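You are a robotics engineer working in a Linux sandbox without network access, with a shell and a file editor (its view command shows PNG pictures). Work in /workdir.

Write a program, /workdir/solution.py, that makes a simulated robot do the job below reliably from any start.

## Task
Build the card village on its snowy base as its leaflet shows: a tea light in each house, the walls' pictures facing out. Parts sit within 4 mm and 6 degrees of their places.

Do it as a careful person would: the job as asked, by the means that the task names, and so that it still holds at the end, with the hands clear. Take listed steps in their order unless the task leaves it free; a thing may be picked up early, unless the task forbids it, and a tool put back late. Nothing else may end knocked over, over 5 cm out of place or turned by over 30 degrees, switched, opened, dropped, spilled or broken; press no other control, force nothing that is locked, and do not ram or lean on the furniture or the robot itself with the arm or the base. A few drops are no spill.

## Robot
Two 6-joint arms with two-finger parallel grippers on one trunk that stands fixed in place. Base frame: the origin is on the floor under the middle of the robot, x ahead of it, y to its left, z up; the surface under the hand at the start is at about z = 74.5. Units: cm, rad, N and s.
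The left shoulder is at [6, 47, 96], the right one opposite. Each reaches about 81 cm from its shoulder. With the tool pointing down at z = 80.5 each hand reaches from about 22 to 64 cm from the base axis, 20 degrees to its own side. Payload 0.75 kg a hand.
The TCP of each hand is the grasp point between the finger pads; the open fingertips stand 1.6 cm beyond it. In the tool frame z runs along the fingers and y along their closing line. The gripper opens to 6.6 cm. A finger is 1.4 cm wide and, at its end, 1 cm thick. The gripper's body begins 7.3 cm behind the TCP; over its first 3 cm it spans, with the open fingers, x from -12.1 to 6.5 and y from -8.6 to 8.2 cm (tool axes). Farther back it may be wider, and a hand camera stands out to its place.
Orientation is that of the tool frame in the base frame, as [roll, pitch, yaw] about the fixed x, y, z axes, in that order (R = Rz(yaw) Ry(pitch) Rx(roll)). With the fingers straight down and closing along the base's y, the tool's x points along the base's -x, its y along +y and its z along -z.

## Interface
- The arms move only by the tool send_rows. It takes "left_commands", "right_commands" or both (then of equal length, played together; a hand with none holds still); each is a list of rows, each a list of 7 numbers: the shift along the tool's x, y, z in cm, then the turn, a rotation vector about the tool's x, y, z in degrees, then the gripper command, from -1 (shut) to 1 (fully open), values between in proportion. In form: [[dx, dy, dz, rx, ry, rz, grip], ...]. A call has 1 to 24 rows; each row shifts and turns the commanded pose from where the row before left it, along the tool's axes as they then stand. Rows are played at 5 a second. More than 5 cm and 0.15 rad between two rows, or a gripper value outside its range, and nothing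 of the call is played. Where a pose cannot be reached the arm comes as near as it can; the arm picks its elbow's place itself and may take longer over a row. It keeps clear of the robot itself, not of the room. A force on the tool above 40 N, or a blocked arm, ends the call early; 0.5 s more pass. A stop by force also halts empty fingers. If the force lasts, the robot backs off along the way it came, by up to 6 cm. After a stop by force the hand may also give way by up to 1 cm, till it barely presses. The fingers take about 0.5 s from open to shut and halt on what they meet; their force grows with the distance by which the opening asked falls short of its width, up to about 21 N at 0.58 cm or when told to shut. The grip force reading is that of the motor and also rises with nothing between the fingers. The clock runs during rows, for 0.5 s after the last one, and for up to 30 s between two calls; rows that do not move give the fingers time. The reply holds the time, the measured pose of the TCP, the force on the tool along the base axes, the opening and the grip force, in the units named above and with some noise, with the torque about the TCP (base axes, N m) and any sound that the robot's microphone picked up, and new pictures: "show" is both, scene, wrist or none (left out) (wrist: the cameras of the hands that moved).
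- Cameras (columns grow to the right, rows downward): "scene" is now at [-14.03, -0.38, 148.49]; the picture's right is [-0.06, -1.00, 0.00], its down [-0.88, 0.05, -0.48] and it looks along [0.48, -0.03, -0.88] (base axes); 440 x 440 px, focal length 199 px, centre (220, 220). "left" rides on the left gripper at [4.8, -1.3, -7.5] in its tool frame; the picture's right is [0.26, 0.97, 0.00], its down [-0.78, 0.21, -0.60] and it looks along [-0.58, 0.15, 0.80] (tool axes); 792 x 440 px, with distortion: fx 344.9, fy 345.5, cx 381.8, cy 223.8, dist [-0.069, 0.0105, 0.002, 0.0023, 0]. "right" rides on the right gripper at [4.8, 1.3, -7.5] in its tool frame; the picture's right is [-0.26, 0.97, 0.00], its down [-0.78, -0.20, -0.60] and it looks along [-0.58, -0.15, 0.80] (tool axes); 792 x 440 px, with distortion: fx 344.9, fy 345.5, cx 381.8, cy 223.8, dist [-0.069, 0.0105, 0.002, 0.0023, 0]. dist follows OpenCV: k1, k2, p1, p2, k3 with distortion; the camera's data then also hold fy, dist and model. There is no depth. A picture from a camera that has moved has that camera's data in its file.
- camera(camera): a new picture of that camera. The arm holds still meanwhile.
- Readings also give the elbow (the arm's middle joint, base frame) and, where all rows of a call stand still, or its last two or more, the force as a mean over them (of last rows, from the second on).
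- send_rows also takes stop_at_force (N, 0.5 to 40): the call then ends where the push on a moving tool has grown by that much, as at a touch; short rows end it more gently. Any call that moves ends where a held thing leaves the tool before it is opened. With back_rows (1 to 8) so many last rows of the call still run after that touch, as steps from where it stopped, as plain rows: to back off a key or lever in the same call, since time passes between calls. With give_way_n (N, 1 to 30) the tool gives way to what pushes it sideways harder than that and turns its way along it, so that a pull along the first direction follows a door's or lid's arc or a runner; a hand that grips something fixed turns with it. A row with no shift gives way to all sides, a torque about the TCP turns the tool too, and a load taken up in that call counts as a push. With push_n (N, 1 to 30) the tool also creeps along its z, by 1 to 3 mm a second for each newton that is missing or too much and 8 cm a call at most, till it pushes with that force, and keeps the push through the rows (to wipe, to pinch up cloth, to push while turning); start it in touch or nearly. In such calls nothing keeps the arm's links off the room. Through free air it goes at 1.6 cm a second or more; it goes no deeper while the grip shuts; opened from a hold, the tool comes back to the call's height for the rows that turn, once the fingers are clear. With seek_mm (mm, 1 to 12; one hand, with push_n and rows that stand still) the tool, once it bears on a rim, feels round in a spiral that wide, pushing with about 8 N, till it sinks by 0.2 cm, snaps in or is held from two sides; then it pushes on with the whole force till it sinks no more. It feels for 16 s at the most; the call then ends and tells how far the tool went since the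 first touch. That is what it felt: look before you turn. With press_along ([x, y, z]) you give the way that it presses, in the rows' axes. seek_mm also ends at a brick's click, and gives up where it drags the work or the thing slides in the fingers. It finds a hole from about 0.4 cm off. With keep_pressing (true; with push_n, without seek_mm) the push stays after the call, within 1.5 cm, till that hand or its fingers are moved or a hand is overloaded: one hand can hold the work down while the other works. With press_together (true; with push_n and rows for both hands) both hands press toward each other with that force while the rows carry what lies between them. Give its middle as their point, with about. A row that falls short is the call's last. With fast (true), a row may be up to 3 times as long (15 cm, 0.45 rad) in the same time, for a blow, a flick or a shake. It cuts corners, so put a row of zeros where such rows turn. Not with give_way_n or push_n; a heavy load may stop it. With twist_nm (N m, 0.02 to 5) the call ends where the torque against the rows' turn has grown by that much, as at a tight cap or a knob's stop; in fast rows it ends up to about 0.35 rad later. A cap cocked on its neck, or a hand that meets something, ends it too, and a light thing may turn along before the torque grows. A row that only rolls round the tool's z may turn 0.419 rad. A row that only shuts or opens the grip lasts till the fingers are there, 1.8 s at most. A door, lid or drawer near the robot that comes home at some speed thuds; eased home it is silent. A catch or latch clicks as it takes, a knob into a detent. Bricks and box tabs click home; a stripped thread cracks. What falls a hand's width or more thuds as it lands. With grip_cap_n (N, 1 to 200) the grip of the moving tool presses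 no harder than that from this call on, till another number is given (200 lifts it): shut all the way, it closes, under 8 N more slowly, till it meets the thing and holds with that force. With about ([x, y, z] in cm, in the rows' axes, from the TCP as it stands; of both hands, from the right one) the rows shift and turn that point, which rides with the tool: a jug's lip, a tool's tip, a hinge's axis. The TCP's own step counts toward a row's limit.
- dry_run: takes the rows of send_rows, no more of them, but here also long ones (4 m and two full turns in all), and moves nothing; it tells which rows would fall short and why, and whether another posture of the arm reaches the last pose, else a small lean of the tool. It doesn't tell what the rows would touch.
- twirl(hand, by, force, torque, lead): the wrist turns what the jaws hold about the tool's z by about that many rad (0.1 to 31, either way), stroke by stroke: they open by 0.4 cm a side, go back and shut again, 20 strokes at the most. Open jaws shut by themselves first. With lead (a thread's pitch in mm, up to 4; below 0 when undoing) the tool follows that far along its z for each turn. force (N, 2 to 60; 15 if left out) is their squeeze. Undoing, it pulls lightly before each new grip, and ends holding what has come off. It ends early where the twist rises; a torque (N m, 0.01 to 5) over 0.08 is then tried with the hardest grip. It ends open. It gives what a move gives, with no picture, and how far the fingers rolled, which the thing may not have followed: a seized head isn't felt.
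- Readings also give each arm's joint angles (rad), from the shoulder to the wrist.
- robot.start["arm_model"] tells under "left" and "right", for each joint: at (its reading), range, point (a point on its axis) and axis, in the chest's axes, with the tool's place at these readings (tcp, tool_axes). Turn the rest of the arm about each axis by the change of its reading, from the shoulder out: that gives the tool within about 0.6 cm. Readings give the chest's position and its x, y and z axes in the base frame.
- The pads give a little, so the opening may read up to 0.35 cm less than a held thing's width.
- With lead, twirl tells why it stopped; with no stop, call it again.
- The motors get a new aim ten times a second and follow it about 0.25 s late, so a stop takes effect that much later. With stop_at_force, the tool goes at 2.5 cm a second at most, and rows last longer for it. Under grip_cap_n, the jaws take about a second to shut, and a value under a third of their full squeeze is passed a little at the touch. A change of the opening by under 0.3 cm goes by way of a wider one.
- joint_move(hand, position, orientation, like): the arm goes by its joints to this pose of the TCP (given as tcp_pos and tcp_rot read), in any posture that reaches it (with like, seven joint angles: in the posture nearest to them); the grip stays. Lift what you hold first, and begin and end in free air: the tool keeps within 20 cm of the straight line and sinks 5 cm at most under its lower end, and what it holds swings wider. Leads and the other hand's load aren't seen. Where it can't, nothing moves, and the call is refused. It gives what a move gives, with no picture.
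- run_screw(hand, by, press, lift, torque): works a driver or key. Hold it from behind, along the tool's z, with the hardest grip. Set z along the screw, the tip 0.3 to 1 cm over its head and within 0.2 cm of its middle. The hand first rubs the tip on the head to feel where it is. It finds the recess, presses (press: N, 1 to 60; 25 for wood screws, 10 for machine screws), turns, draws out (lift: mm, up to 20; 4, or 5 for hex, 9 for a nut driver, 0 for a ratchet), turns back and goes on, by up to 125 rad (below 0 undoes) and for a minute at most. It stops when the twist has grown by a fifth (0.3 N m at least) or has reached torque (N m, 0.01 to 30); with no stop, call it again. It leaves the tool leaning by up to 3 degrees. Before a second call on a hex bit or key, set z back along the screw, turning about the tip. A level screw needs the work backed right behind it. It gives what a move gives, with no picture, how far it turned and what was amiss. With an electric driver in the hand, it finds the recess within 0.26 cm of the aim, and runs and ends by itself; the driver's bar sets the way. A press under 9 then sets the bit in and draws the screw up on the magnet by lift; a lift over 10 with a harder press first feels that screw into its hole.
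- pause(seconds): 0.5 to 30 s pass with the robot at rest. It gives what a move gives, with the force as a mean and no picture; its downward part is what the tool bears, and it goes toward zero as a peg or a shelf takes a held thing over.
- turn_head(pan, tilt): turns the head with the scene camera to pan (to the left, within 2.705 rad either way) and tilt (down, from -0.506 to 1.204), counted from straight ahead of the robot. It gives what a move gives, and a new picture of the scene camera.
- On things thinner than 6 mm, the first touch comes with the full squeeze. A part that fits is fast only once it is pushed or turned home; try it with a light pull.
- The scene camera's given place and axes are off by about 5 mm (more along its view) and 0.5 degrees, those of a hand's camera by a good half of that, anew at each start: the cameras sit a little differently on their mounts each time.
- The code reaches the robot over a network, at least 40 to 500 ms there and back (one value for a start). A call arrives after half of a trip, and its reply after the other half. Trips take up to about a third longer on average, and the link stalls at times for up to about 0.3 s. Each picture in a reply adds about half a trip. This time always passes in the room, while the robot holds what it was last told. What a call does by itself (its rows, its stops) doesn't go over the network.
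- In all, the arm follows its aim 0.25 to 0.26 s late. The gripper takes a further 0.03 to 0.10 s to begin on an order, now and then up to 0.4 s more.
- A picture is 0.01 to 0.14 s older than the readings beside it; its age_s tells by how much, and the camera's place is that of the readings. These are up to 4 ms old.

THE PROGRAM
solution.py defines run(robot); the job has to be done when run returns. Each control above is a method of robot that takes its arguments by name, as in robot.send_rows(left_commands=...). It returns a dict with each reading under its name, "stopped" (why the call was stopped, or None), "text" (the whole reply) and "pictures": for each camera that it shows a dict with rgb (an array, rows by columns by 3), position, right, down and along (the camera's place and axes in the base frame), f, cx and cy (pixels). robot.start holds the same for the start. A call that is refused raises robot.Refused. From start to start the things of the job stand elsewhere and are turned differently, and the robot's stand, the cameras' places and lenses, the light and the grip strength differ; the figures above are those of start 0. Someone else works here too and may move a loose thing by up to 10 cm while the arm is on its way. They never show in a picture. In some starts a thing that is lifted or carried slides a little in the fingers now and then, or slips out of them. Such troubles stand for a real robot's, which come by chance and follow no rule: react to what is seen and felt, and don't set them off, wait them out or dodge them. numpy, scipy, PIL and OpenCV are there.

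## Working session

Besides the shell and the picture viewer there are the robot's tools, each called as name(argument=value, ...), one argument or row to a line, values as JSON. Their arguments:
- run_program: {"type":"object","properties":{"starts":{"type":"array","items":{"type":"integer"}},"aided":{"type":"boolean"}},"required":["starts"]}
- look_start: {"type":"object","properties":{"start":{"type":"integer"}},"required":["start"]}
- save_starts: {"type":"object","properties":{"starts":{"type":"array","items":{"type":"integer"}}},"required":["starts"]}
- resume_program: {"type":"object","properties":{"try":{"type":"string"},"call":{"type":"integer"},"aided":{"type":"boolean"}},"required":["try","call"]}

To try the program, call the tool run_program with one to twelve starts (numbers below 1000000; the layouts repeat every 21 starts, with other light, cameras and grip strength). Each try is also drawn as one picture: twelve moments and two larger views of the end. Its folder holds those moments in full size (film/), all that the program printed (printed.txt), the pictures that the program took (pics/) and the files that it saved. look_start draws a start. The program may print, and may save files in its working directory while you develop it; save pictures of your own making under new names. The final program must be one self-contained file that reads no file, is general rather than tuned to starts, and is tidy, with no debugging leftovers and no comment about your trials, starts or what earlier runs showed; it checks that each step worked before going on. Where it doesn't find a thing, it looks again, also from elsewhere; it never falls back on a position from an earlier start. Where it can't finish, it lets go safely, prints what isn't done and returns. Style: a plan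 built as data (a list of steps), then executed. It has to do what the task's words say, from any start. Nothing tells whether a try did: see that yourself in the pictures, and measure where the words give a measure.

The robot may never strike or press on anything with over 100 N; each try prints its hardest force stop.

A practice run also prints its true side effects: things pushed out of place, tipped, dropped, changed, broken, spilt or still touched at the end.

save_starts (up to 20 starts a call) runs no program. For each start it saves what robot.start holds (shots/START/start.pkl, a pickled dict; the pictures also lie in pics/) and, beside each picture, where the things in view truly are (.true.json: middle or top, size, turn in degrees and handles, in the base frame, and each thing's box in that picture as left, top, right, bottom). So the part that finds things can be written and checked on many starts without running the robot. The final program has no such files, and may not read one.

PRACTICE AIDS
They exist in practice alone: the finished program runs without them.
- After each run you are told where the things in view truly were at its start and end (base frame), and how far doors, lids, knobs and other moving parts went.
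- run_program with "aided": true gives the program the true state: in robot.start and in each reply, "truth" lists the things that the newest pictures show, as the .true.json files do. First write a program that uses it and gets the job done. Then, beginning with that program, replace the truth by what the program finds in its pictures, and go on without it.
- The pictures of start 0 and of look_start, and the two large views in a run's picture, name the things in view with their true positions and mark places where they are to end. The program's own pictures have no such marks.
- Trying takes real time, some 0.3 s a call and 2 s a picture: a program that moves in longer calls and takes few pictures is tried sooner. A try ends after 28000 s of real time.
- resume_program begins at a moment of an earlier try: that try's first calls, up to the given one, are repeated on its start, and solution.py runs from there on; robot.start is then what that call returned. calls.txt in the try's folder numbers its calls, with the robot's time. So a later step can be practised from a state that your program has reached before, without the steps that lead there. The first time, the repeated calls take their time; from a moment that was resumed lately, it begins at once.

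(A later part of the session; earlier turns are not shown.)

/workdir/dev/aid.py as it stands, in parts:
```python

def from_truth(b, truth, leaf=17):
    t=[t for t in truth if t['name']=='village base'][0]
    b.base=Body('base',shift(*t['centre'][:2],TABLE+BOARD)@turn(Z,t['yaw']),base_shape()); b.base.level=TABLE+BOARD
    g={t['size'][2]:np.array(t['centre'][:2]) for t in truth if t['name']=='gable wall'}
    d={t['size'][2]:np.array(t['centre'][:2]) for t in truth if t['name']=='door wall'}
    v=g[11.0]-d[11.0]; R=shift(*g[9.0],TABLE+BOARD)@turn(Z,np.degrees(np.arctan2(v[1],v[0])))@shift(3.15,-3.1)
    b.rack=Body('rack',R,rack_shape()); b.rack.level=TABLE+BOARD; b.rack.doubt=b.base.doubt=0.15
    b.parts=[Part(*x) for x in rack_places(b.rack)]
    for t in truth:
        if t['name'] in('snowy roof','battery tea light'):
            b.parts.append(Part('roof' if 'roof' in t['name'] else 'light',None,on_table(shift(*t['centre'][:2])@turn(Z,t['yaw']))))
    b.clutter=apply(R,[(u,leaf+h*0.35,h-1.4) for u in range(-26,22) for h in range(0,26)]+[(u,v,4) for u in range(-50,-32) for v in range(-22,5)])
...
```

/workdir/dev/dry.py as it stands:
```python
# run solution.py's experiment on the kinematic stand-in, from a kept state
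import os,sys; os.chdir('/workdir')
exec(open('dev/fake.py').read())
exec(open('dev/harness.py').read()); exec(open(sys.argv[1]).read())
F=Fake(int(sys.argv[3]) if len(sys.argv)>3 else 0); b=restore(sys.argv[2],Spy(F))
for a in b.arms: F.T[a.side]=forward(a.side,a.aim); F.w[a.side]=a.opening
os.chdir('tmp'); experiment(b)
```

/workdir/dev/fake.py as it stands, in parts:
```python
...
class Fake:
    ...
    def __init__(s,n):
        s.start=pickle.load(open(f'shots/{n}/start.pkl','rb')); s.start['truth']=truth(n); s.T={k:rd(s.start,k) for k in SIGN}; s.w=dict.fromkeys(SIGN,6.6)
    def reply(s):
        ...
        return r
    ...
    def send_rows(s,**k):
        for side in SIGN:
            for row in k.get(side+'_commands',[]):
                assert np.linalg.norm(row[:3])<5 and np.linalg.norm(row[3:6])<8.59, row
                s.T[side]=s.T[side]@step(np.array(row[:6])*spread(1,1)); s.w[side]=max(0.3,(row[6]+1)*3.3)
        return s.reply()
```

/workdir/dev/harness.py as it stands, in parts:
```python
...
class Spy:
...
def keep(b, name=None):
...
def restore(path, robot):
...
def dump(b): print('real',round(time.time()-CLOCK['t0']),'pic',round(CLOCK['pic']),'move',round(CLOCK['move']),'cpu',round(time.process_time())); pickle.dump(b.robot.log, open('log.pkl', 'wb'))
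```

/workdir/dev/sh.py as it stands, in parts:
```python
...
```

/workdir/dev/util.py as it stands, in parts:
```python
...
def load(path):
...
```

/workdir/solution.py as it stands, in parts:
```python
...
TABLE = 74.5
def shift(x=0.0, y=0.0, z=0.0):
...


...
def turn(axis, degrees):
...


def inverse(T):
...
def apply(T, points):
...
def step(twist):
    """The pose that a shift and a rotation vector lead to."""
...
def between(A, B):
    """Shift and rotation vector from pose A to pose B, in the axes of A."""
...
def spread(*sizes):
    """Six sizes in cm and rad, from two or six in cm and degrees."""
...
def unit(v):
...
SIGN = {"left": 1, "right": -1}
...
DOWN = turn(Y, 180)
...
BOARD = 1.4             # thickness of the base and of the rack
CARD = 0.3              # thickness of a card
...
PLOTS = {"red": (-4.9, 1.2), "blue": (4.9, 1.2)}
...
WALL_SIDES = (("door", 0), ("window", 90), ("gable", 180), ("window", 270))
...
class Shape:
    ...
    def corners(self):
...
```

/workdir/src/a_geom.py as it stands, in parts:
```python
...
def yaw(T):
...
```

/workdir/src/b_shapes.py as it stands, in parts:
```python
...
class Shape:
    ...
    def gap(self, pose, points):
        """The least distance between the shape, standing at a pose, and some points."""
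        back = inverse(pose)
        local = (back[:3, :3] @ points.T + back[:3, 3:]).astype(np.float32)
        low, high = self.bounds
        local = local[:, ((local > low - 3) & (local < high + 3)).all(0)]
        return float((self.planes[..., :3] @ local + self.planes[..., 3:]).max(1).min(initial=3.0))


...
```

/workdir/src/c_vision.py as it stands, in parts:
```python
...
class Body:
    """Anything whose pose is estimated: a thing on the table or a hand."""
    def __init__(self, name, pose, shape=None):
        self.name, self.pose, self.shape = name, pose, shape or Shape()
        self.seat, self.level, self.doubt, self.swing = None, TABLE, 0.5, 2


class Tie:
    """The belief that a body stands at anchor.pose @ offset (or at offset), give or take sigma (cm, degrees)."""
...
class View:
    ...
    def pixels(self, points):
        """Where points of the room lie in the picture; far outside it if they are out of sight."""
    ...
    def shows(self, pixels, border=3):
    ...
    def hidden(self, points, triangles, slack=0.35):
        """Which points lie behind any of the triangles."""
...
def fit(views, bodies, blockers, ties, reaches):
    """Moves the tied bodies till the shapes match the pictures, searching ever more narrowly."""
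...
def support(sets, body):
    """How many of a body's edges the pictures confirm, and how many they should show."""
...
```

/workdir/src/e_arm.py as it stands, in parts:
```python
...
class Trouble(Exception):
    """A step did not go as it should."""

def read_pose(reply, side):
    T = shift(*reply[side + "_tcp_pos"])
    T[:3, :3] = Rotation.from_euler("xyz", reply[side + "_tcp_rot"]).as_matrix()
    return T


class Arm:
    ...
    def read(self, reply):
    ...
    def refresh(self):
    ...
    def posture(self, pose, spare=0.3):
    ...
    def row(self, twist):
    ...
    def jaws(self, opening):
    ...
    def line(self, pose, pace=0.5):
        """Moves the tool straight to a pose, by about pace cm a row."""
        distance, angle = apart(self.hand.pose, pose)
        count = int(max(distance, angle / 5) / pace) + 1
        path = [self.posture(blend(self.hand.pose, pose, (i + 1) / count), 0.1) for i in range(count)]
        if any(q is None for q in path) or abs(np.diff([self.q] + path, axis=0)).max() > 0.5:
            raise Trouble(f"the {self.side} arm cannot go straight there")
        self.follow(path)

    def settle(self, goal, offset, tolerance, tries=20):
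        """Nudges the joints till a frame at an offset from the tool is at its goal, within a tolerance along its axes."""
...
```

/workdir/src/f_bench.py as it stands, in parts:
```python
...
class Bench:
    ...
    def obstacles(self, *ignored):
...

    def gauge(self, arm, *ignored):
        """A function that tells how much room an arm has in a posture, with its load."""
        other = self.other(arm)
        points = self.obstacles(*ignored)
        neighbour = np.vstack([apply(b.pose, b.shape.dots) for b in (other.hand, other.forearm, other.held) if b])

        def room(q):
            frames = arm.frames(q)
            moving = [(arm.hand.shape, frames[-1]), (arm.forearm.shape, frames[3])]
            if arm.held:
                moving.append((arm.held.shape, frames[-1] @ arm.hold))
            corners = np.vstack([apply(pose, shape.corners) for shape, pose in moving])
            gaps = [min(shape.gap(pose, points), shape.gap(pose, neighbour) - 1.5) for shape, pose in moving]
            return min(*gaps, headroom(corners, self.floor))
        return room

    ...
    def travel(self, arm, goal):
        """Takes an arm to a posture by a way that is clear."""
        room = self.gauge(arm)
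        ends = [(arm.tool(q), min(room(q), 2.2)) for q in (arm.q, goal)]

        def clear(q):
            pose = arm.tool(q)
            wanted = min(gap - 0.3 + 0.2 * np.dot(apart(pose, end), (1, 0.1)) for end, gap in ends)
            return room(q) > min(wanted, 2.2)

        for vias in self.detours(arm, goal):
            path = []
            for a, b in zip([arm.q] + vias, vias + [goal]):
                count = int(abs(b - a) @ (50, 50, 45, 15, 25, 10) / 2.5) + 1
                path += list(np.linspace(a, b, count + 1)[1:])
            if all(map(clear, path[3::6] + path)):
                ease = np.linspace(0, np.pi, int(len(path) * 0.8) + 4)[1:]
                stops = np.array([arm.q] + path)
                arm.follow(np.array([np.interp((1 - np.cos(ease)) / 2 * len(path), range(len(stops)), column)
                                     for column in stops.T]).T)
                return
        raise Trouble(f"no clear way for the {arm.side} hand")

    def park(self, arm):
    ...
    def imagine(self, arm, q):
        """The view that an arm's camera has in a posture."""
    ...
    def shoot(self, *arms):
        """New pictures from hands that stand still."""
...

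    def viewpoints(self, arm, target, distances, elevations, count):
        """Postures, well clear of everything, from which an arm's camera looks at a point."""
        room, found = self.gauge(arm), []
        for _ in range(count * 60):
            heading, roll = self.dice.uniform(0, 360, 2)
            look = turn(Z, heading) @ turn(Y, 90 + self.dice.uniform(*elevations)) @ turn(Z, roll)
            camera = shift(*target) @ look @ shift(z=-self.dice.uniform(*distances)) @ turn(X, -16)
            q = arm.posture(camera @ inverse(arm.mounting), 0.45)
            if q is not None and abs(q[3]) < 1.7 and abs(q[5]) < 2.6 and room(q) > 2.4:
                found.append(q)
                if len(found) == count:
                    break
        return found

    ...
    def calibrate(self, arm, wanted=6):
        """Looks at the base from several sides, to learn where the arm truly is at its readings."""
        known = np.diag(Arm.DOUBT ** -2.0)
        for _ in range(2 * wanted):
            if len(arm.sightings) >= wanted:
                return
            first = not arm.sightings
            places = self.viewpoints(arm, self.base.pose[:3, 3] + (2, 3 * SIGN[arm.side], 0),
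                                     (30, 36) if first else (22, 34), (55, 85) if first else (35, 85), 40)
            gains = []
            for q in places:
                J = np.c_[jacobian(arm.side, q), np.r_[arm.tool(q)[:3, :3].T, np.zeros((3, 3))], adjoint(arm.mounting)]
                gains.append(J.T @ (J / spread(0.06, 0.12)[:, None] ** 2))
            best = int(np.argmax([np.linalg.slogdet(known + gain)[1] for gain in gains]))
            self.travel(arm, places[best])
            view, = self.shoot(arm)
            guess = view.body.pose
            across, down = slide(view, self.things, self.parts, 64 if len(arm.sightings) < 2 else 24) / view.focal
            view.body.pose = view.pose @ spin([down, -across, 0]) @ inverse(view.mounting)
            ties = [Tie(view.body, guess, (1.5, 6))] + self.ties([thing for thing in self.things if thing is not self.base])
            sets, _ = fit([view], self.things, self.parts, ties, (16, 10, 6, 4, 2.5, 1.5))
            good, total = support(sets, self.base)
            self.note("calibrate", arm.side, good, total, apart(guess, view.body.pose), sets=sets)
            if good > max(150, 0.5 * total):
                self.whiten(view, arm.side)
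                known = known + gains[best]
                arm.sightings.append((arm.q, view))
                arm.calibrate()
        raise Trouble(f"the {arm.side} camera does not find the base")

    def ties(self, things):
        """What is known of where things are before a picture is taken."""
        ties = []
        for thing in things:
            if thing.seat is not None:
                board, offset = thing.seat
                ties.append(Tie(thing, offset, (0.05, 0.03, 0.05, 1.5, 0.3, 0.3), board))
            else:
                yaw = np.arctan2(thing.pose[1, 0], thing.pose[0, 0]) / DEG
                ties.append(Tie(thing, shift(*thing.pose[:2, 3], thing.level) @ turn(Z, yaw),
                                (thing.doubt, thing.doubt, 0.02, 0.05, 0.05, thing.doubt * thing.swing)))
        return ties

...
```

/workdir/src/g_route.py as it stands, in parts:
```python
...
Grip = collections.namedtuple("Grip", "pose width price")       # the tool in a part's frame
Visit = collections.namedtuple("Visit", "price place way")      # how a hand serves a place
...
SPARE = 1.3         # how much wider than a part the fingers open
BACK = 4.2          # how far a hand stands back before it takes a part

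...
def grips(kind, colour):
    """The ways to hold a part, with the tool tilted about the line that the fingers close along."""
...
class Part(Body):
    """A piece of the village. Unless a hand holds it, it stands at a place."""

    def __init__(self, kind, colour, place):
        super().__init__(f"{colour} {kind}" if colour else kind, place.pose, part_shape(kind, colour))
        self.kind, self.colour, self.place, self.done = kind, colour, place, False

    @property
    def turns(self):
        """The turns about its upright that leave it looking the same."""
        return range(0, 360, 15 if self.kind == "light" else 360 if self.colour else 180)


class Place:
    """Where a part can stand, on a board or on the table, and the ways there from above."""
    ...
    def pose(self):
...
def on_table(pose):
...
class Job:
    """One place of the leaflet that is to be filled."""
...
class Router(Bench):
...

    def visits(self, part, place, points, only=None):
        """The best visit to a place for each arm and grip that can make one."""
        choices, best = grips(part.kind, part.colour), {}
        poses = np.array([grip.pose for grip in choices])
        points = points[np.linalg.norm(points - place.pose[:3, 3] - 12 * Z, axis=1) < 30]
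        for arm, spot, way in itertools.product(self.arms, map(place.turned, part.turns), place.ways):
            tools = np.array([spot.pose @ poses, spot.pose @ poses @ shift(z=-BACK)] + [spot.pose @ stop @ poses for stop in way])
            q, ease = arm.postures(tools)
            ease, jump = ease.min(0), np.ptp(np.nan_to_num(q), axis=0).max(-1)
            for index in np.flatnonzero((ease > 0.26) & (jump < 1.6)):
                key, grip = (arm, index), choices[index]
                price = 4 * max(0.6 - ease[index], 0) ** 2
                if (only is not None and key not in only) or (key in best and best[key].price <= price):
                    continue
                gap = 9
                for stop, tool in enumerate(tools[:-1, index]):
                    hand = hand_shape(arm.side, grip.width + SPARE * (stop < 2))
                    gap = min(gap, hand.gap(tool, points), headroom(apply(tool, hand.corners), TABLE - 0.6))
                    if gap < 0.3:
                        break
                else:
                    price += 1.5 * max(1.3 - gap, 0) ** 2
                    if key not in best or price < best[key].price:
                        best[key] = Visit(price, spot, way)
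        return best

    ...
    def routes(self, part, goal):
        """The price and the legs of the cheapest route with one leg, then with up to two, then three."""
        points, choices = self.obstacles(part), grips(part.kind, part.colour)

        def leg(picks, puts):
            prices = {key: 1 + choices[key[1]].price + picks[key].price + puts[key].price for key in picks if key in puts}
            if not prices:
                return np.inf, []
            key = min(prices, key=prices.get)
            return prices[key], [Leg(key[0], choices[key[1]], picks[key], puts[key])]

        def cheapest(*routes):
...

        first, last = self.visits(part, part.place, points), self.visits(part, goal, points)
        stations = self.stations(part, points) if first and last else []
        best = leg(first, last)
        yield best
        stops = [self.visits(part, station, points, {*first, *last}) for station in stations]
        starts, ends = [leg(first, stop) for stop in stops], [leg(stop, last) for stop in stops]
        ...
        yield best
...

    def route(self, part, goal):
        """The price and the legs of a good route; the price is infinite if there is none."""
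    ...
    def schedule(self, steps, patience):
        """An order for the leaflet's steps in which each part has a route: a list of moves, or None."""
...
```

```bash
cd /workdir && python - <<'EOF'
p='src/g_route.py'; s=open(p).read()
s=s.replace("BACK = 4.2 ","BACK = 5.0 ")
s=s.replace('''    def visits(self, part, place, points, only=None):
        """The best visit to a place for each arm and grip that can make one."""
        choices, best = grips(part.kind, part.colour), {}
        poses = np.array([grip.pose for grip in choices])''','''    def visits(self, part, place, choices, points, only=None):
        """The best visit to a place for each arm and grip that can make one."""
        poses, best = np.array([grip.pose for grip in choices]), {}''')
s=s.replace('''        first, last = self.visits(part, part.place, points), self.visits(part, goal, points)
''','''        if part.place:
            first = self.visits(part, part.place, choices, points)
        else:
            arm = self.holder(part)
            first = {(arm, len(choices)): Visit(0, None, None)}
            choices = choices + [Grip(inverse(arm.hold), round(arm.opening, 1), 0)]
        last = self.visits(part, goal, choices, points)
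''')
s=s.replace("self.visits(part, station, points","self.visits(part, station, choices, points")
open(p,'w').write(s)

p='src/c_vision.py'; s=open(p).read()
s=s.replace("        self.seat, self.level, self.doubt, self.swing = None, TABLE, 0.5, 2\n","")
open(p,'w').write(s)

p='src/f_bench.py'; s=open(p).read()
s=s.replace('''    @property
    def things(self):''','''    def holder(self, part):
        return next((arm for arm in self.arms if arm.held is part), None)

    @property
    def things(self):''')
s=s.replace('''    def gauge(self, arm, *ignored):
        """A function that tells how much room an arm has in a posture, with its load."""
        other = self.other(arm)
        points = self.obstacles(*ignored)
        neighbour = np.vstack([apply(b.pose, b.shape.dots) for b in (other.hand, other.forearm, other.held) if b])
''','''    def gauge(self, arm, ghosts=()):
        """A function that tells how much room an arm has in a posture, with its load."""
        other = self.other(arm)
        points = self.obstacles()
        neighbour = np.vstack([apply(b.pose, b.shape.dots) for b in (other.hand, other.forearm, other.held, *ghosts) if b])
''')
s=s.replace('''        """Takes an arm to a posture by a way that is clear."""
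        room = self.gauge(arm)
''','''        """Takes an arm to a posture by a way that is clear."""
        arm.trim = np.eye(4)
        arm.refresh()
        room = self.gauge(arm)
''')
s=s.replace('''    def viewpoints(self, arm, target, distances, elevations, count):''','''    def viewpoints(self, arm, target, distances, elevations, count, ghosts=()):''')
s=s.replace("room, found = self.gauge(arm), []","room, found = self.gauge(arm, ghosts), []")
s=s.replace("self.ties([thing for thing in self.things if thing is not self.base])","[self.tie(thing, 0.5) for thing in self.things if thing is not self.base]")
old=s[s.index("    def ties("):]
new='''    def tie(self, thing, doubt):
        """What is known of where a thing stands before a picture is taken."""
        place = getattr(thing, "place", None)
        if place and place.board:
            return Tie(thing, place.offset, (0.08, 0.03, 0.05, 1.5, 0.3, 0.3), place.board)
        level = TABLE if place else TABLE + BOARD
        return Tie(thing, shift(*thing.pose[:2, 3], level) @ turn(Z, yaw(thing.pose)),
                   (doubt, doubt, 0.02, 0.05, 0.05, doubt * (12 if place else 3)))

    def note(self, *words, sets=None):
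        pass

    def look(self, *arms, loose=(), reaches=(8, 5, 3, 1.5)):
        """Takes pictures and corrects the hands, their loads and the things by them."""
        views = self.shoot(*arms)
        hands = {arm: view.body for arm, view in zip(arms, views)}
        ties = [Tie(hand, hand.pose, (0.12, 0.2)) for hand in hands.values()]
        for thing in self.things:
            arm = self.holder(thing)
            if arm:
                ties.append(Tie(thing, arm.hold if arm in hands else thing.pose, (0.3, 0.1, 0.3, 1.5, 3, 1.5), hands.get(arm)))
            else:
                ties.append(self.tie(thing, 0.15))
            if thing in loose:
                ties[-1].sigma = np.maximum(ties[-1].sigma, spread(0.4, 3))
        sets, _ = fit(views, self.things, self.parts, ties, reaches)
        for arm, hand in hands.items():
            arm.trim = hand.pose @ inverse(arm.hand.pose) @ arm.trim
        for arm in self.arms:
            if arm.held:
                arm.hold = inverse(arm.tool(arm.q)) @ arm.held.pose
            arm.refresh()
        for part in self.parts:
            if part.place and not part.place.board:
                part.place = on_table(part.pose)
        return sets

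    def watch(self, arm, part, pose, ghosts=()):
        """Takes an arm to where its camera sees a part at a pose well, past the ghosts of the other hand."""
        places = self.viewpoints(arm, apply(pose, part.shape.corners.mean(0) * 0.6), (17, 27), (15, 65), 40, ghosts)
        edges = part.shape.edges[::3]
        points, normals = apply(pose, edges[:, :3]), edges[:, 6:9] @ pose[:3, :3].T
        marks = np.vstack([apply(b.pose, b.shape.edges[::16, :3]) for b in self.things if b is not part])
        marks = marks[np.linalg.norm(marks - pose[:3, 3], axis=1) < 16]
        triangles = np.vstack([apply(b.pose, b.shape.triangles) for b in self.parts + list(ghosts[:1]) if b is not part])

        def worth(q):
            view = self.imagine(arm, q)
            blockers = np.vstack([triangles] + [apply(b.pose, b.shape.triangles) for b in view.arms[:1 if ghosts else 3]])
            seen, known = (view.shows(view.pixels(p), 15) & ~view.hidden(p, blockers) for p in (points, marks))
            rays = view.pose[:3, 3] - points
            facing = np.clip((unit(rays) * normals).sum(1), 0, 0.6)
            return (seen * facing / np.linalg.norm(rays, axis=1)).sum() * min(known.sum() + 5, 30) / (1 + 0.05 * abs(q - arm.q).sum())
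        for q in sorted(places, key=worth, reverse=True)[:3]:
            with contextlib.suppress(NoWay):
                return self.travel(arm, q)
        raise Trouble(f"the {arm.side} hand has no place to watch from")
'''
s=s.replace(old,new)
s=s.replace('''raise Trouble(f"no clear way''','''raise NoWay(f"no clear way''')
open(p,'w').write(s)
p='src/e_arm.py'; s=open(p).read()
s=s.replace('''def read_pose''','''class NoWay(Trouble):
    """A hand cannot get somewhere."""


def read_pose''')
s=s.replace('''raise Trouble(f"the {self.side} arm cannot go''','''raise NoWay(f"the {self.side} arm cannot go''')
open(p,'w').write(s)
EOF
cat > src/h_build.py <<'EOF'


# ---------------------------------------------------------------- taking and placing parts

AIM = {"light": (0.06, 0.06, 0.2, 1.5, 1.5, 6), "roof": (0.15, 0.12, 0.3, 2, 2, 1.5), "tall": (0.12, 0.12, 0.3, 1.2, 1.2, 2)}
AIM_CARD = (0.15, 0.07, 0.2, 1.2, 1.2, 1.0)


def sighted(sets, body):
    good, total = support(sets, body)
    return good >= max(12, 0.4 * total)


class Builder(Router):
    """Takes parts up, sets them down and checks each step in its pictures."""

    def go(self, arm, pose):
        arm.trim = np.eye(4)
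        q = arm.posture(pose, 0.15)
        if q is None:
            raise NoWay(f"the {arm.side} hand does not reach there")
        self.travel(arm, q)

    def grasp(self, part, arm, grip, place):
        """Shuts a hand on a part."""
        self.park(self.other(arm))
        part.place, part.pose = place, place.pose
        arm.jaws(grip.width + SPARE)
        self.go(arm, part.pose @ grip.pose @ shift(z=-BACK))
        sets = self.look(arm)
        self.note("before", part.name, support(sets, part), sets=sets)
        if not sighted(sets, part):
            raise Trouble(f"the {part.name} is not where it was")
        arm.line(part.pose @ grip.pose)
        arm.settle(part.pose @ grip.pose, np.eye(4), (0.2, 0.1, 0.2, 0.8, 2, 0.8))
        arm.jaws(0)
        self.note("shut", arm.opening, between(part.pose @ grip.pose, arm.hand.pose) / spread(1, 1))
        if abs(arm.opening - grip.width + 0.07) > 0.12 + 0.15 * grip.width:
            raise Trouble(f"the fingers missed the {part.name}")

    def take(self, part, leg):
        arm = leg.arm
        self.grasp(part, arm, leg.grip, leg.pick.place)
        arm.held, arm.hold, part.place, part.done = part, inverse(leg.grip.pose), None, False
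        arm.line(shift(z=leg.pick.way[0][2, 3]) @ arm.hand.pose)
        sets = self.look(arm)
        self.note("lifted", arm.opening, support(sets, part), between(inverse(leg.grip.pose), arm.hold) / spread(1, 1), sets=sets)

    def let_go(self, arm, width):
        arm.jaws(width + SPARE)
        arm.held = None
        arm.line(arm.hand.pose @ shift(z=-BACK))

    def put(self, part, leg):
        arm, eye, place, way = leg.arm, self.other(leg.arm), leg.put.place, leg.put.way

        def tool(stop):
            return place.pose @ stop @ inverse(arm.hold)

        def check(tag):
            sets = self.look(arm, eye)
            self.note(tag, [support([s], part) for s in sets], between(place.pose, part.pose) / spread(1, 1),
                      "hold", between(inverse(leg.grip.pose), arm.hold) / spread(1, 1), sets=sets)
            if not sighted(sets, part):
                raise Trouble(f"the {part.name} has slid in the fingers")

        self.park(eye)
        self.go(arm, tool(way[0]))
        stops = [tool(stop) for stop in way[::-1]] + [tool(np.eye(4)), tool(np.eye(4)) @ shift(z=-BACK)]
        self.watch(eye, part, place.pose @ way[-1], [Body("", stop, arm.hand.shape) for stop in stops])
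        check("hover")
        if len(way) > 2:
            arm.settle(place.pose @ way[0], arm.hold, (0.15, 0.15, 0.5, 2, 2, 3))
        for stop in way[1:]:
            arm.line(tool(stop))
            self.note("way", between(place.pose @ stop, part.pose) / spread(1, 1), arm.reply[arm.side + "_force"])
        for attempt in range(5):
            check("mouth")
            ok = arm.settle(place.pose @ way[-1], arm.hold, AIM.get(part.kind, AIM_CARD), 10)
            self.note("settled", ok, between(place.pose, part.pose) / spread(1, 1))
            for depth in (0.0, 0.25):
                arm.line(tool(shift(z=-depth)), 0.3)
                self.note("down", between(place.pose, part.pose) / spread(1, 1), arm.reply[arm.side + "_force"])
                if between(place.pose, part.pose)[2] < 0.12:
                    break
            check("in")
            if between(place.pose, part.pose)[2] < 0.22:
                break
            arm.line(tool(way[-1]))
        else:
            raise Trouble(f"the {part.name} does not go in")
        part.place = place
        self.let_go(arm, leg.grip.width)
        sets = self.look(arm, eye, loose=[part])
        self.note("placed", support(sets, part), between(place.pose, part.pose) / spread(1, 1), sets=sets)

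    def tow(self, goal):
        """Draws the rack a little way over the table, by a card near its middle."""
        change = goal @ inverse(self.rack.pose)
        cards = [part for part in self.parts if part.place.board is self.rack]
        for part in sorted(cards, key=lambda card: abs(card.place.offset[0, 3]))[:4]:
            choices = grips(part.kind, part.colour)
            way = [[inverse(part.pose) @ change @ part.pose]]
            visits = self.visits(part, Place(self.rack, part.place.offset, way), choices, self.obstacles(part))
            if visits:
                arm, index = min(visits, key=lambda key: visits[key].price + choices[key[1]].price)
                self.grasp(part, arm, choices[index], part.place)
                start = arm.hand.pose
                arm.line(change @ start, 0.3)
                moved = arm.hand.pose @ inverse(start) @ part.pose
                self.rack.pose = shift(*moved[:2, 3], TABLE + BOARD) @ turn(Z, yaw(moved)) @ inverse(part.place.offset)
                self.let_go(arm, CARD)
                for card in cards:
                    card.pose = card.place.pose
                sets = self.look(arm, loose=[self.rack], reaches=(16, 8, 5, 3, 1.5))
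                self.note("towed", between(goal, self.rack.pose) / spread(1, 1), sets=sets)
                return
        raise Trouble("no hand can draw the rack")

    def deliver(self, part, goal):
        price, legs = self.route(part, goal)
        for leg in legs:
            self.note("LEG", part.name, leg.arm.side, between(DOWN, leg.grip.pose) / spread(1, 1), price)
            self.take(part, leg)
            self.put(part, leg)
        part.done = True
EOF
cat > dev/e12.py <<'EOF'

STEPS=[[("light","red",0),("light","blue",0)],
 [(k,h,s) for h in PLOTS for k,s in WALL_SIDES if k!='window'],[(k,h,s) for h in PLOTS for k,s in WALL_SIDES if k=='window'],
 [("roof",h,0) for h in PLOTS],[("short",h,0) for h in PLOTS],[("tall",h,0) for h in PLOTS]]
def experiment(b):
    b.__class__=Builder
    from_truth(b,[t for c in ('scene','left','right') for t in __import__('json').load(open(f'/workdir/shots/0/pics/000_{c}.true.json'))['things'] if c=='scene'],17.5)
    b.tow(shift(-2.3)@b.rack.pose@turn(Z,3.5))
    b.park(b.arms[0]); b.park(b.arms[1]); keep(b)
    b.moves=b.schedule([[Job(b.base,*j) for j in st] for st in STEPS],iter(range(3)))
    print([(m.part.name,round(m.price,1)) for m in b.moves])
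    for m in b.moves[:3]:
        b.deliver(m.part,m.job.place); keep(b)
def run(robot):
    robot=Spy(robot,55); b=restore('/workdir/runs/011_start0/state0055.pkl',robot)
    try: experiment(b)
    finally: dump(b)
EOF
sed -i 's/b.base.level=TABLE+BOARD//; s/b.rack.level=TABLE+BOARD; b.rack.doubt=b.base.doubt=0.15//' dev/aid.py
sed -i "s#exec(open('dev/harness.py').read()); #exec(open('dev/harness.py').read()); exec(open('dev/aid.py').read()); sighted=lambda *a: True; #" dev/dry.py
python - <<'EOF'
p='/workdir/dev/fake.py'; s=open(p).read()
s=s.replace("s.T[side]=s.T[side]@step(np.array(row[:6])*spread(1,1)); s.w[side]=max(0.3,(row[6]+1)*3.3)","s.T[side]=s.T[side]@step(np.array(row[:6])*spread(1,1)); s.w[side]=(row[6]+1)*3.3 if row[6]>-1 else s.w[side]-1.35*s.o.get(side,1); s.o[side]=row[6]>-1")
s=s.replace("s.w=dict.fromkeys(SIGN,6.6)","s.w=dict.fromkeys(SIGN,6.6); s.o={}")
open(p,'w').write(s)
p='/workdir/dev/dry.py'; s=open(p).read()
s=s.replace("a.opening\n","a.opening; a.lead*=0\nBench.look=lambda s,*a,**k: []\n")
open(p,'w').write(s)
EOF
python dev/dry.py dev/e12.py runs/011_start0/state0055.pkl 2>&1 | tail -50; cat src/*.py dev/harness.py dev/aid.py dev/e12.py > solution.py
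```

```text
Traceback (most recent call last):
  File "/workdir/dev/dry.py", line 8, in <module>
    os.chdir('tmp'); experiment(b)
                     ~~~~~~~~~~^^^
  File "<string>", line 8, in experiment
  File "/workdir/src/h_build.py", line 107, in tow
    self.grasp(part, arm, choices[index], part.place)
    ~~~~~~~~~~^^^^^^^^^^^^^^^^^^^^^^^^^^^^^^^^^^^^^^^
  File "/workdir/src/h_build.py", line 29, in grasp
    self.go(arm, part.pose @ grip.pose @ shift(z=-BACK))
    ~~~~~~~^^^^^^^^^^^^^^^^^^^^^^^^^^^^^^^^^^^^^^^^^^^^^
  File "/workdir/src/h_build.py", line 22, in go
    self.travel(arm, q)
    ~~~~~~~~~~~^^^^^^^^
  File "/workdir/src/f_bench.py", line 99, in travel
    raise NoWay(f"no clear way for the {arm.side} hand")
NoWay: no clear way for the left hand
```

```bash
cd /workdir && sed -i 's/((local > low - 3) \& (local < high + 3))/((local > low - 4) \& (local < high + 4))/; s/min(initial=3.0)/min(initial=4.0)/' src/b_shapes.py && python dev/dry.py dev/e12.py runs/011_start0/state0055.pkl 2>&1 | tail -50; cat src/*.py dev/harness.py dev/aid.py dev/e12.py > solution.py
```

```text
4 before red gable [0.00 0.00]
6 shut 0.25 [0.00 0.00 0.00 -0.00 0.00 -0.00]
9 towed [0.00 0.00 0.00 0.00 0.00 -0.00]
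   kept 12
[('light', np.float64(1.5)), ('light', np.float64(2.8)), ('red door', 1.0), ('blue gable', 1.0), ('blue door', np.float64(1.0)), ('red gable', np.float64(2.3)), ('red window', 1.7), ('red window', 1.7), ('blue window', np.float64(2.8)), ('blue window', np.float64(2.8)), ('roof', 1.0), ('roof', 1.0), ('short', 1.0), ('short', 1.0), ('tall', 1.5), ('tall', np.float64(1.6))]
12 LEG light right [-0.28 0.00 -2.33 0.00 15.00 0.00] 1.50
14 before light [0.00 0.00]
16 shut 3.75 [0.00 -0.00 -0.00 0.00 0.00 -0.00]
17 lifted 3.75 [0.00 0.00] [0.00 0.00 0.00 0.00 0.00 0.00]
21 hover [] [0.00 -0.00 2.60 0.00 -0.00 -0.00] hold [0.00 0.00 0.00 0.00 0.00 0.00]
22 way [0.00 -0.00 0.00 0.00 -0.00 0.00] [0.60 -0.20 -1.00]
22 mouth [] [0.00 -0.00 0.75 0.00 -0.00 0.00] hold [0.00 0.00 0.00 0.00 0.00 0.00]
22 settled True [0.00 -0.00 0.75 0.00 -0.00 0.00]
23 down [0.00 -0.00 0.00 0.00 0.00 -0.00] [0.60 -0.20 -1.00]
23 in [] [0.00 -0.00 0.00 0.00 0.00 -0.00] hold [0.00 0.00 0.00 0.00 0.00 0.00]
25 placed [0.00 0.00] [0.00 -0.00 0.00 0.00 0.00 -0.00]
   kept 25
25 LEG light left [0.60 0.00 -3.69 0.00 -30.00 0.00] 2.77
30 before light [0.00 0.00]
32 shut 0.85 [0.00 -0.00 0.00 0.00 0.00 0.00]
33 lifted 0.85 [0.00 0.00] [0.00 0.00 0.00 0.00 0.00 0.00]
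38 hover [] [0.00 -0.00 2.60 0.00 0.00 -0.00] hold [0.00 0.00 0.00 0.00 0.00 0.00]
39 way [0.00 -0.00 -0.00 -0.00 -0.00 -0.00] [0.00 -0.60 -0.90]
39 mouth [] [0.00 -0.00 0.75 -0.00 -0.00 -0.00] hold [0.00 0.00 0.00 0.00 0.00 0.00]
39 settled True [0.00 -0.00 0.75 -0.00 -0.00 -0.00]
40 down [0.00 -0.00 -0.00 0.00 0.00 0.00] [0.00 -0.60 -0.90]
40 in [] [0.00 -0.00 -0.00 0.00 0.00 0.00] hold [0.00 0.00 0.00 0.00 0.00 0.00]
42 placed [0.00 0.00] [0.00 -0.00 -0.00 0.00 0.00 0.00]
   kept 42
42 LEG red door right [-0.00 0.00 -6.50 0.00 5.00 0.00] 1.01
48 before red door [0.00 0.00]
50 shut 0.25 [-0.00 -0.00 -0.00 -0.00 -0.00 0.00]
51 lifted 0.25 [0.00 0.00] [0.00 0.00 0.00 0.00 0.00 0.00]
54 hover [] [0.00 0.00 2.60 0.00 0.00 0.00] hold [0.00 0.00 0.00 0.00 0.00 0.00]
55 way [0.00 0.00 0.00 0.00 0.00 -0.00] [0.60 -0.20 -1.00]
55 mouth [] [0.00 0.00 1.15 0.00 0.00 -0.00] hold [0.00 0.00 0.00 0.00 0.00 0.00]
55 settled True [0.00 0.00 1.15 0.00 0.00 -0.00]
56 down [0.00 -0.00 0.00 0.00 0.00 -0.00] [0.60 -0.20 -1.00]
56 in [] [0.00 -0.00 0.00 0.00 0.00 -0.00] hold [0.00 0.00 0.00 0.00 0.00 0.00]
58 placed [0.00 0.00] [0.00 -0.00 0.00 0.00 0.00 -0.00]
   kept 58
```

resume_program(
  try="011_start0",
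  call=55,
)

```text
start 0: the program crashed; ended at 356 s after 53 calls; force stops 0; side effects: none; picture: runs/016_start0/film.png
truly, at the start (base frame, cm): village base middle [36.4, -2.8, 75.4], turned -81.0 degrees; battery tea light middle [64.0, 9.4, 76.3], turned 20.0 degrees; snowy roof middle [41.1, 21.0, 77.5], turned -87.0 degrees; door wall middle [49.8, -6.3, 79.6], turned -90.0 degrees; gable wall middle [56.1, 0.0, 79.6], turned -90.0 degrees; window wall middle [50.0, 18.9, 78.0], turned -90.0 degrees; window wall middle [49.7, -23.1, 78.0], turned -90.0 degrees; battery tea light middle [32.0, -27.8, 76.3], turned -111.0 degrees; snowy roof middle [40.5, -25.5, 77.5], turned -95.0 degrees; door wall middle [56.2, 16.8, 80.6], turned -90.0 degrees; gable wall middle [56.0, -16.8, 80.6], turned -90.0 degrees; window wall middle [56.0, -8.4, 79.0], turned -90.0 degrees; window wall middle [49.9, 2.1, 79.0], turned -90.0 degrees; short fir half middle [50.0, 10.5, 78.5], turned -90.0 degrees; tall fir half middle [56.1, 8.4, 79.7], turned -90.0 degrees; short fir half middle [49.8, -14.7, 78.5], turned -90.0 degrees
truly, at the end (base frame, cm): village base middle [36.4, -2.8, 75.4], turned -81.0 degrees; battery tea light middle [64.0, 9.4, 76.3], turned 20.0 degrees; snowy roof middle [41.1, 21.0, 77.5], turned -87.0 degrees; door wall middle [48.7, -6.0, 79.6], turned -88.0 degrees; gable wall middle [54.2, 0.6, 79.6], turned -88.0 degrees; window wall middle [47.8, 19.2, 78.0], turned -88.0 degrees; window wall middle [49.2, -22.8, 78.0], turned -88.0 degrees; battery tea light middle [38.4, -7.5, 77.8], turned -171.0 degrees; snowy roof middle [40.5, -25.5, 77.5], turned -95.0 degrees; door wall middle [54.1, 17.3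, 80.6], turned -88.0 degrees; gable wall middle [55.2, -16.2, 80.6], turned -88.0 degrees; window wall middle [54.9, -7.8, 79.0], turned -88.0 degrees; window wall middle [48.4, 2.4, 79.0], turned -88.0 degrees; short fir half middle [48.1, 10.8, 78.5], turned -88.0 degrees; tall fir half middle [54.1, 8.9, 79.7], turned -88.0 degrees; short fir half middle [48.9, -14.4, 78.5], turned -88.0 degrees
60 before red gable [84.00 101.00]
64 shut 0.19 [-0.16 -0.06 -0.07 0.06 0.25 0.43]
68 towed [-0.68 0.95 -0.04 2.32 0.02 -0.81]
   kept 71
[('light', np.float64(1.5)), ('light', np.float64(3.8)), ('blue gable', 1.0), ('red door', np.float64(1.0)), ('blue door', np.float64(1.0)), ('red gable', np.float64(2.3)), ('red window', 1.7), ('red window', 1.7), ('blue window', np.float64(2.8)), ('blue window', 2.9), ('roof', 1.0), ('roof', 1.0), ('short', 1.0), ('short', 1.0), ('tall', 1.5), ('tall', np.float64(1.6))]
71 LEG light right [-0.28 0.00 -2.33 0.00 15.00 0.00] 1.50
74 before light [46.00 48.00]
78 shut 3.62 [0.15 -0.13 0.20 0.02 0.15 -0.16]
80 lifted 3.62 [30.00 48.00] [0.20 -0.01 0.10 0.10 0.17 0.00]
85 hover [(np.int64(23), np.int64(46)), (np.int64(13), np.int64(41))] [-0.11 0.40 2.49 0.31 0.49 -0.11] hold [0.18 0.01 0.14 0.11 0.39 0.00]
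86 way [-0.04 0.26 -0.12 0.49 0.40 -0.24] [0.90 1.20 2.70]
87 mouth [(np.int64(27), np.int64(46)), (np.int64(17), np.int64(46))] [-0.04 0.23 0.55 0.30 0.40 -0.23] hold [0.18 0.01 0.14 0.01 0.50 0.00]
97 settled False [0.02 -0.05 0.42 -0.36 -0.02 0.00]
98 down [0.01 0.08 0.07 0.09 0.10 -0.13] [-2.00 -2.20 6.30]
99 in [(np.int64(28), np.int64(46)), (np.int64(21), np.int64(46))] [0.00 0.07 0.06 0.11 0.54 -0.09] hold [0.17 0.01 0.15 0.07 0.94 0.00]
102 placed [54.00 96.00] [0.02 0.08 0.02 0.67 -0.37 -0.00]
   kept 102
   kept 102
102 LEG blue gable right [-0.00 0.00 -8.50 0.00 5.00 0.00] 1.02
108 before blue gable [37.00 105.00]
real 179 pic 24 move 121 cpu 32
Traceback (most recent call last):
  File "solution.py", line 1399, in run
    try: experiment(b)
         ~~~~~~~~~~^^^
  File "solution.py", line 1396, in experiment
    b.deliver(m.part,m.job.place); keep(b)
    ~~~~~~~~~^^^^^^^^^^^^^^^^^^^^
  File "solution.py", line 1319, in deliver
    self.take(part, leg)
    ~~~~~~~~~^^^^^^^^^^^
  File "solution.py", line 1238, in take
    self.grasp(part, arm, leg.grip, leg.pick.place)
    ~~~~~~~~~~^^^^^^^^^^^^^^^^^^^^^^^^^^^^^^^^^^^^^
  File "solution.py", line 1228, in grasp
    raise Trouble(f"the {part.name} is not where it was")
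<run_path>.Trouble: the blue gable is not where it was
```

```bash
cd /workdir && R=runs/016_start0; python dev/sh.py 2 0.6 - $R/o0068_0.jpg $R/o0108_0.jpg $R/o0085_0.jpg $R/o0085_1.jpg $R/o0102_0.jpg $R/o0102_1.jpg
```

```text
(no output)
```

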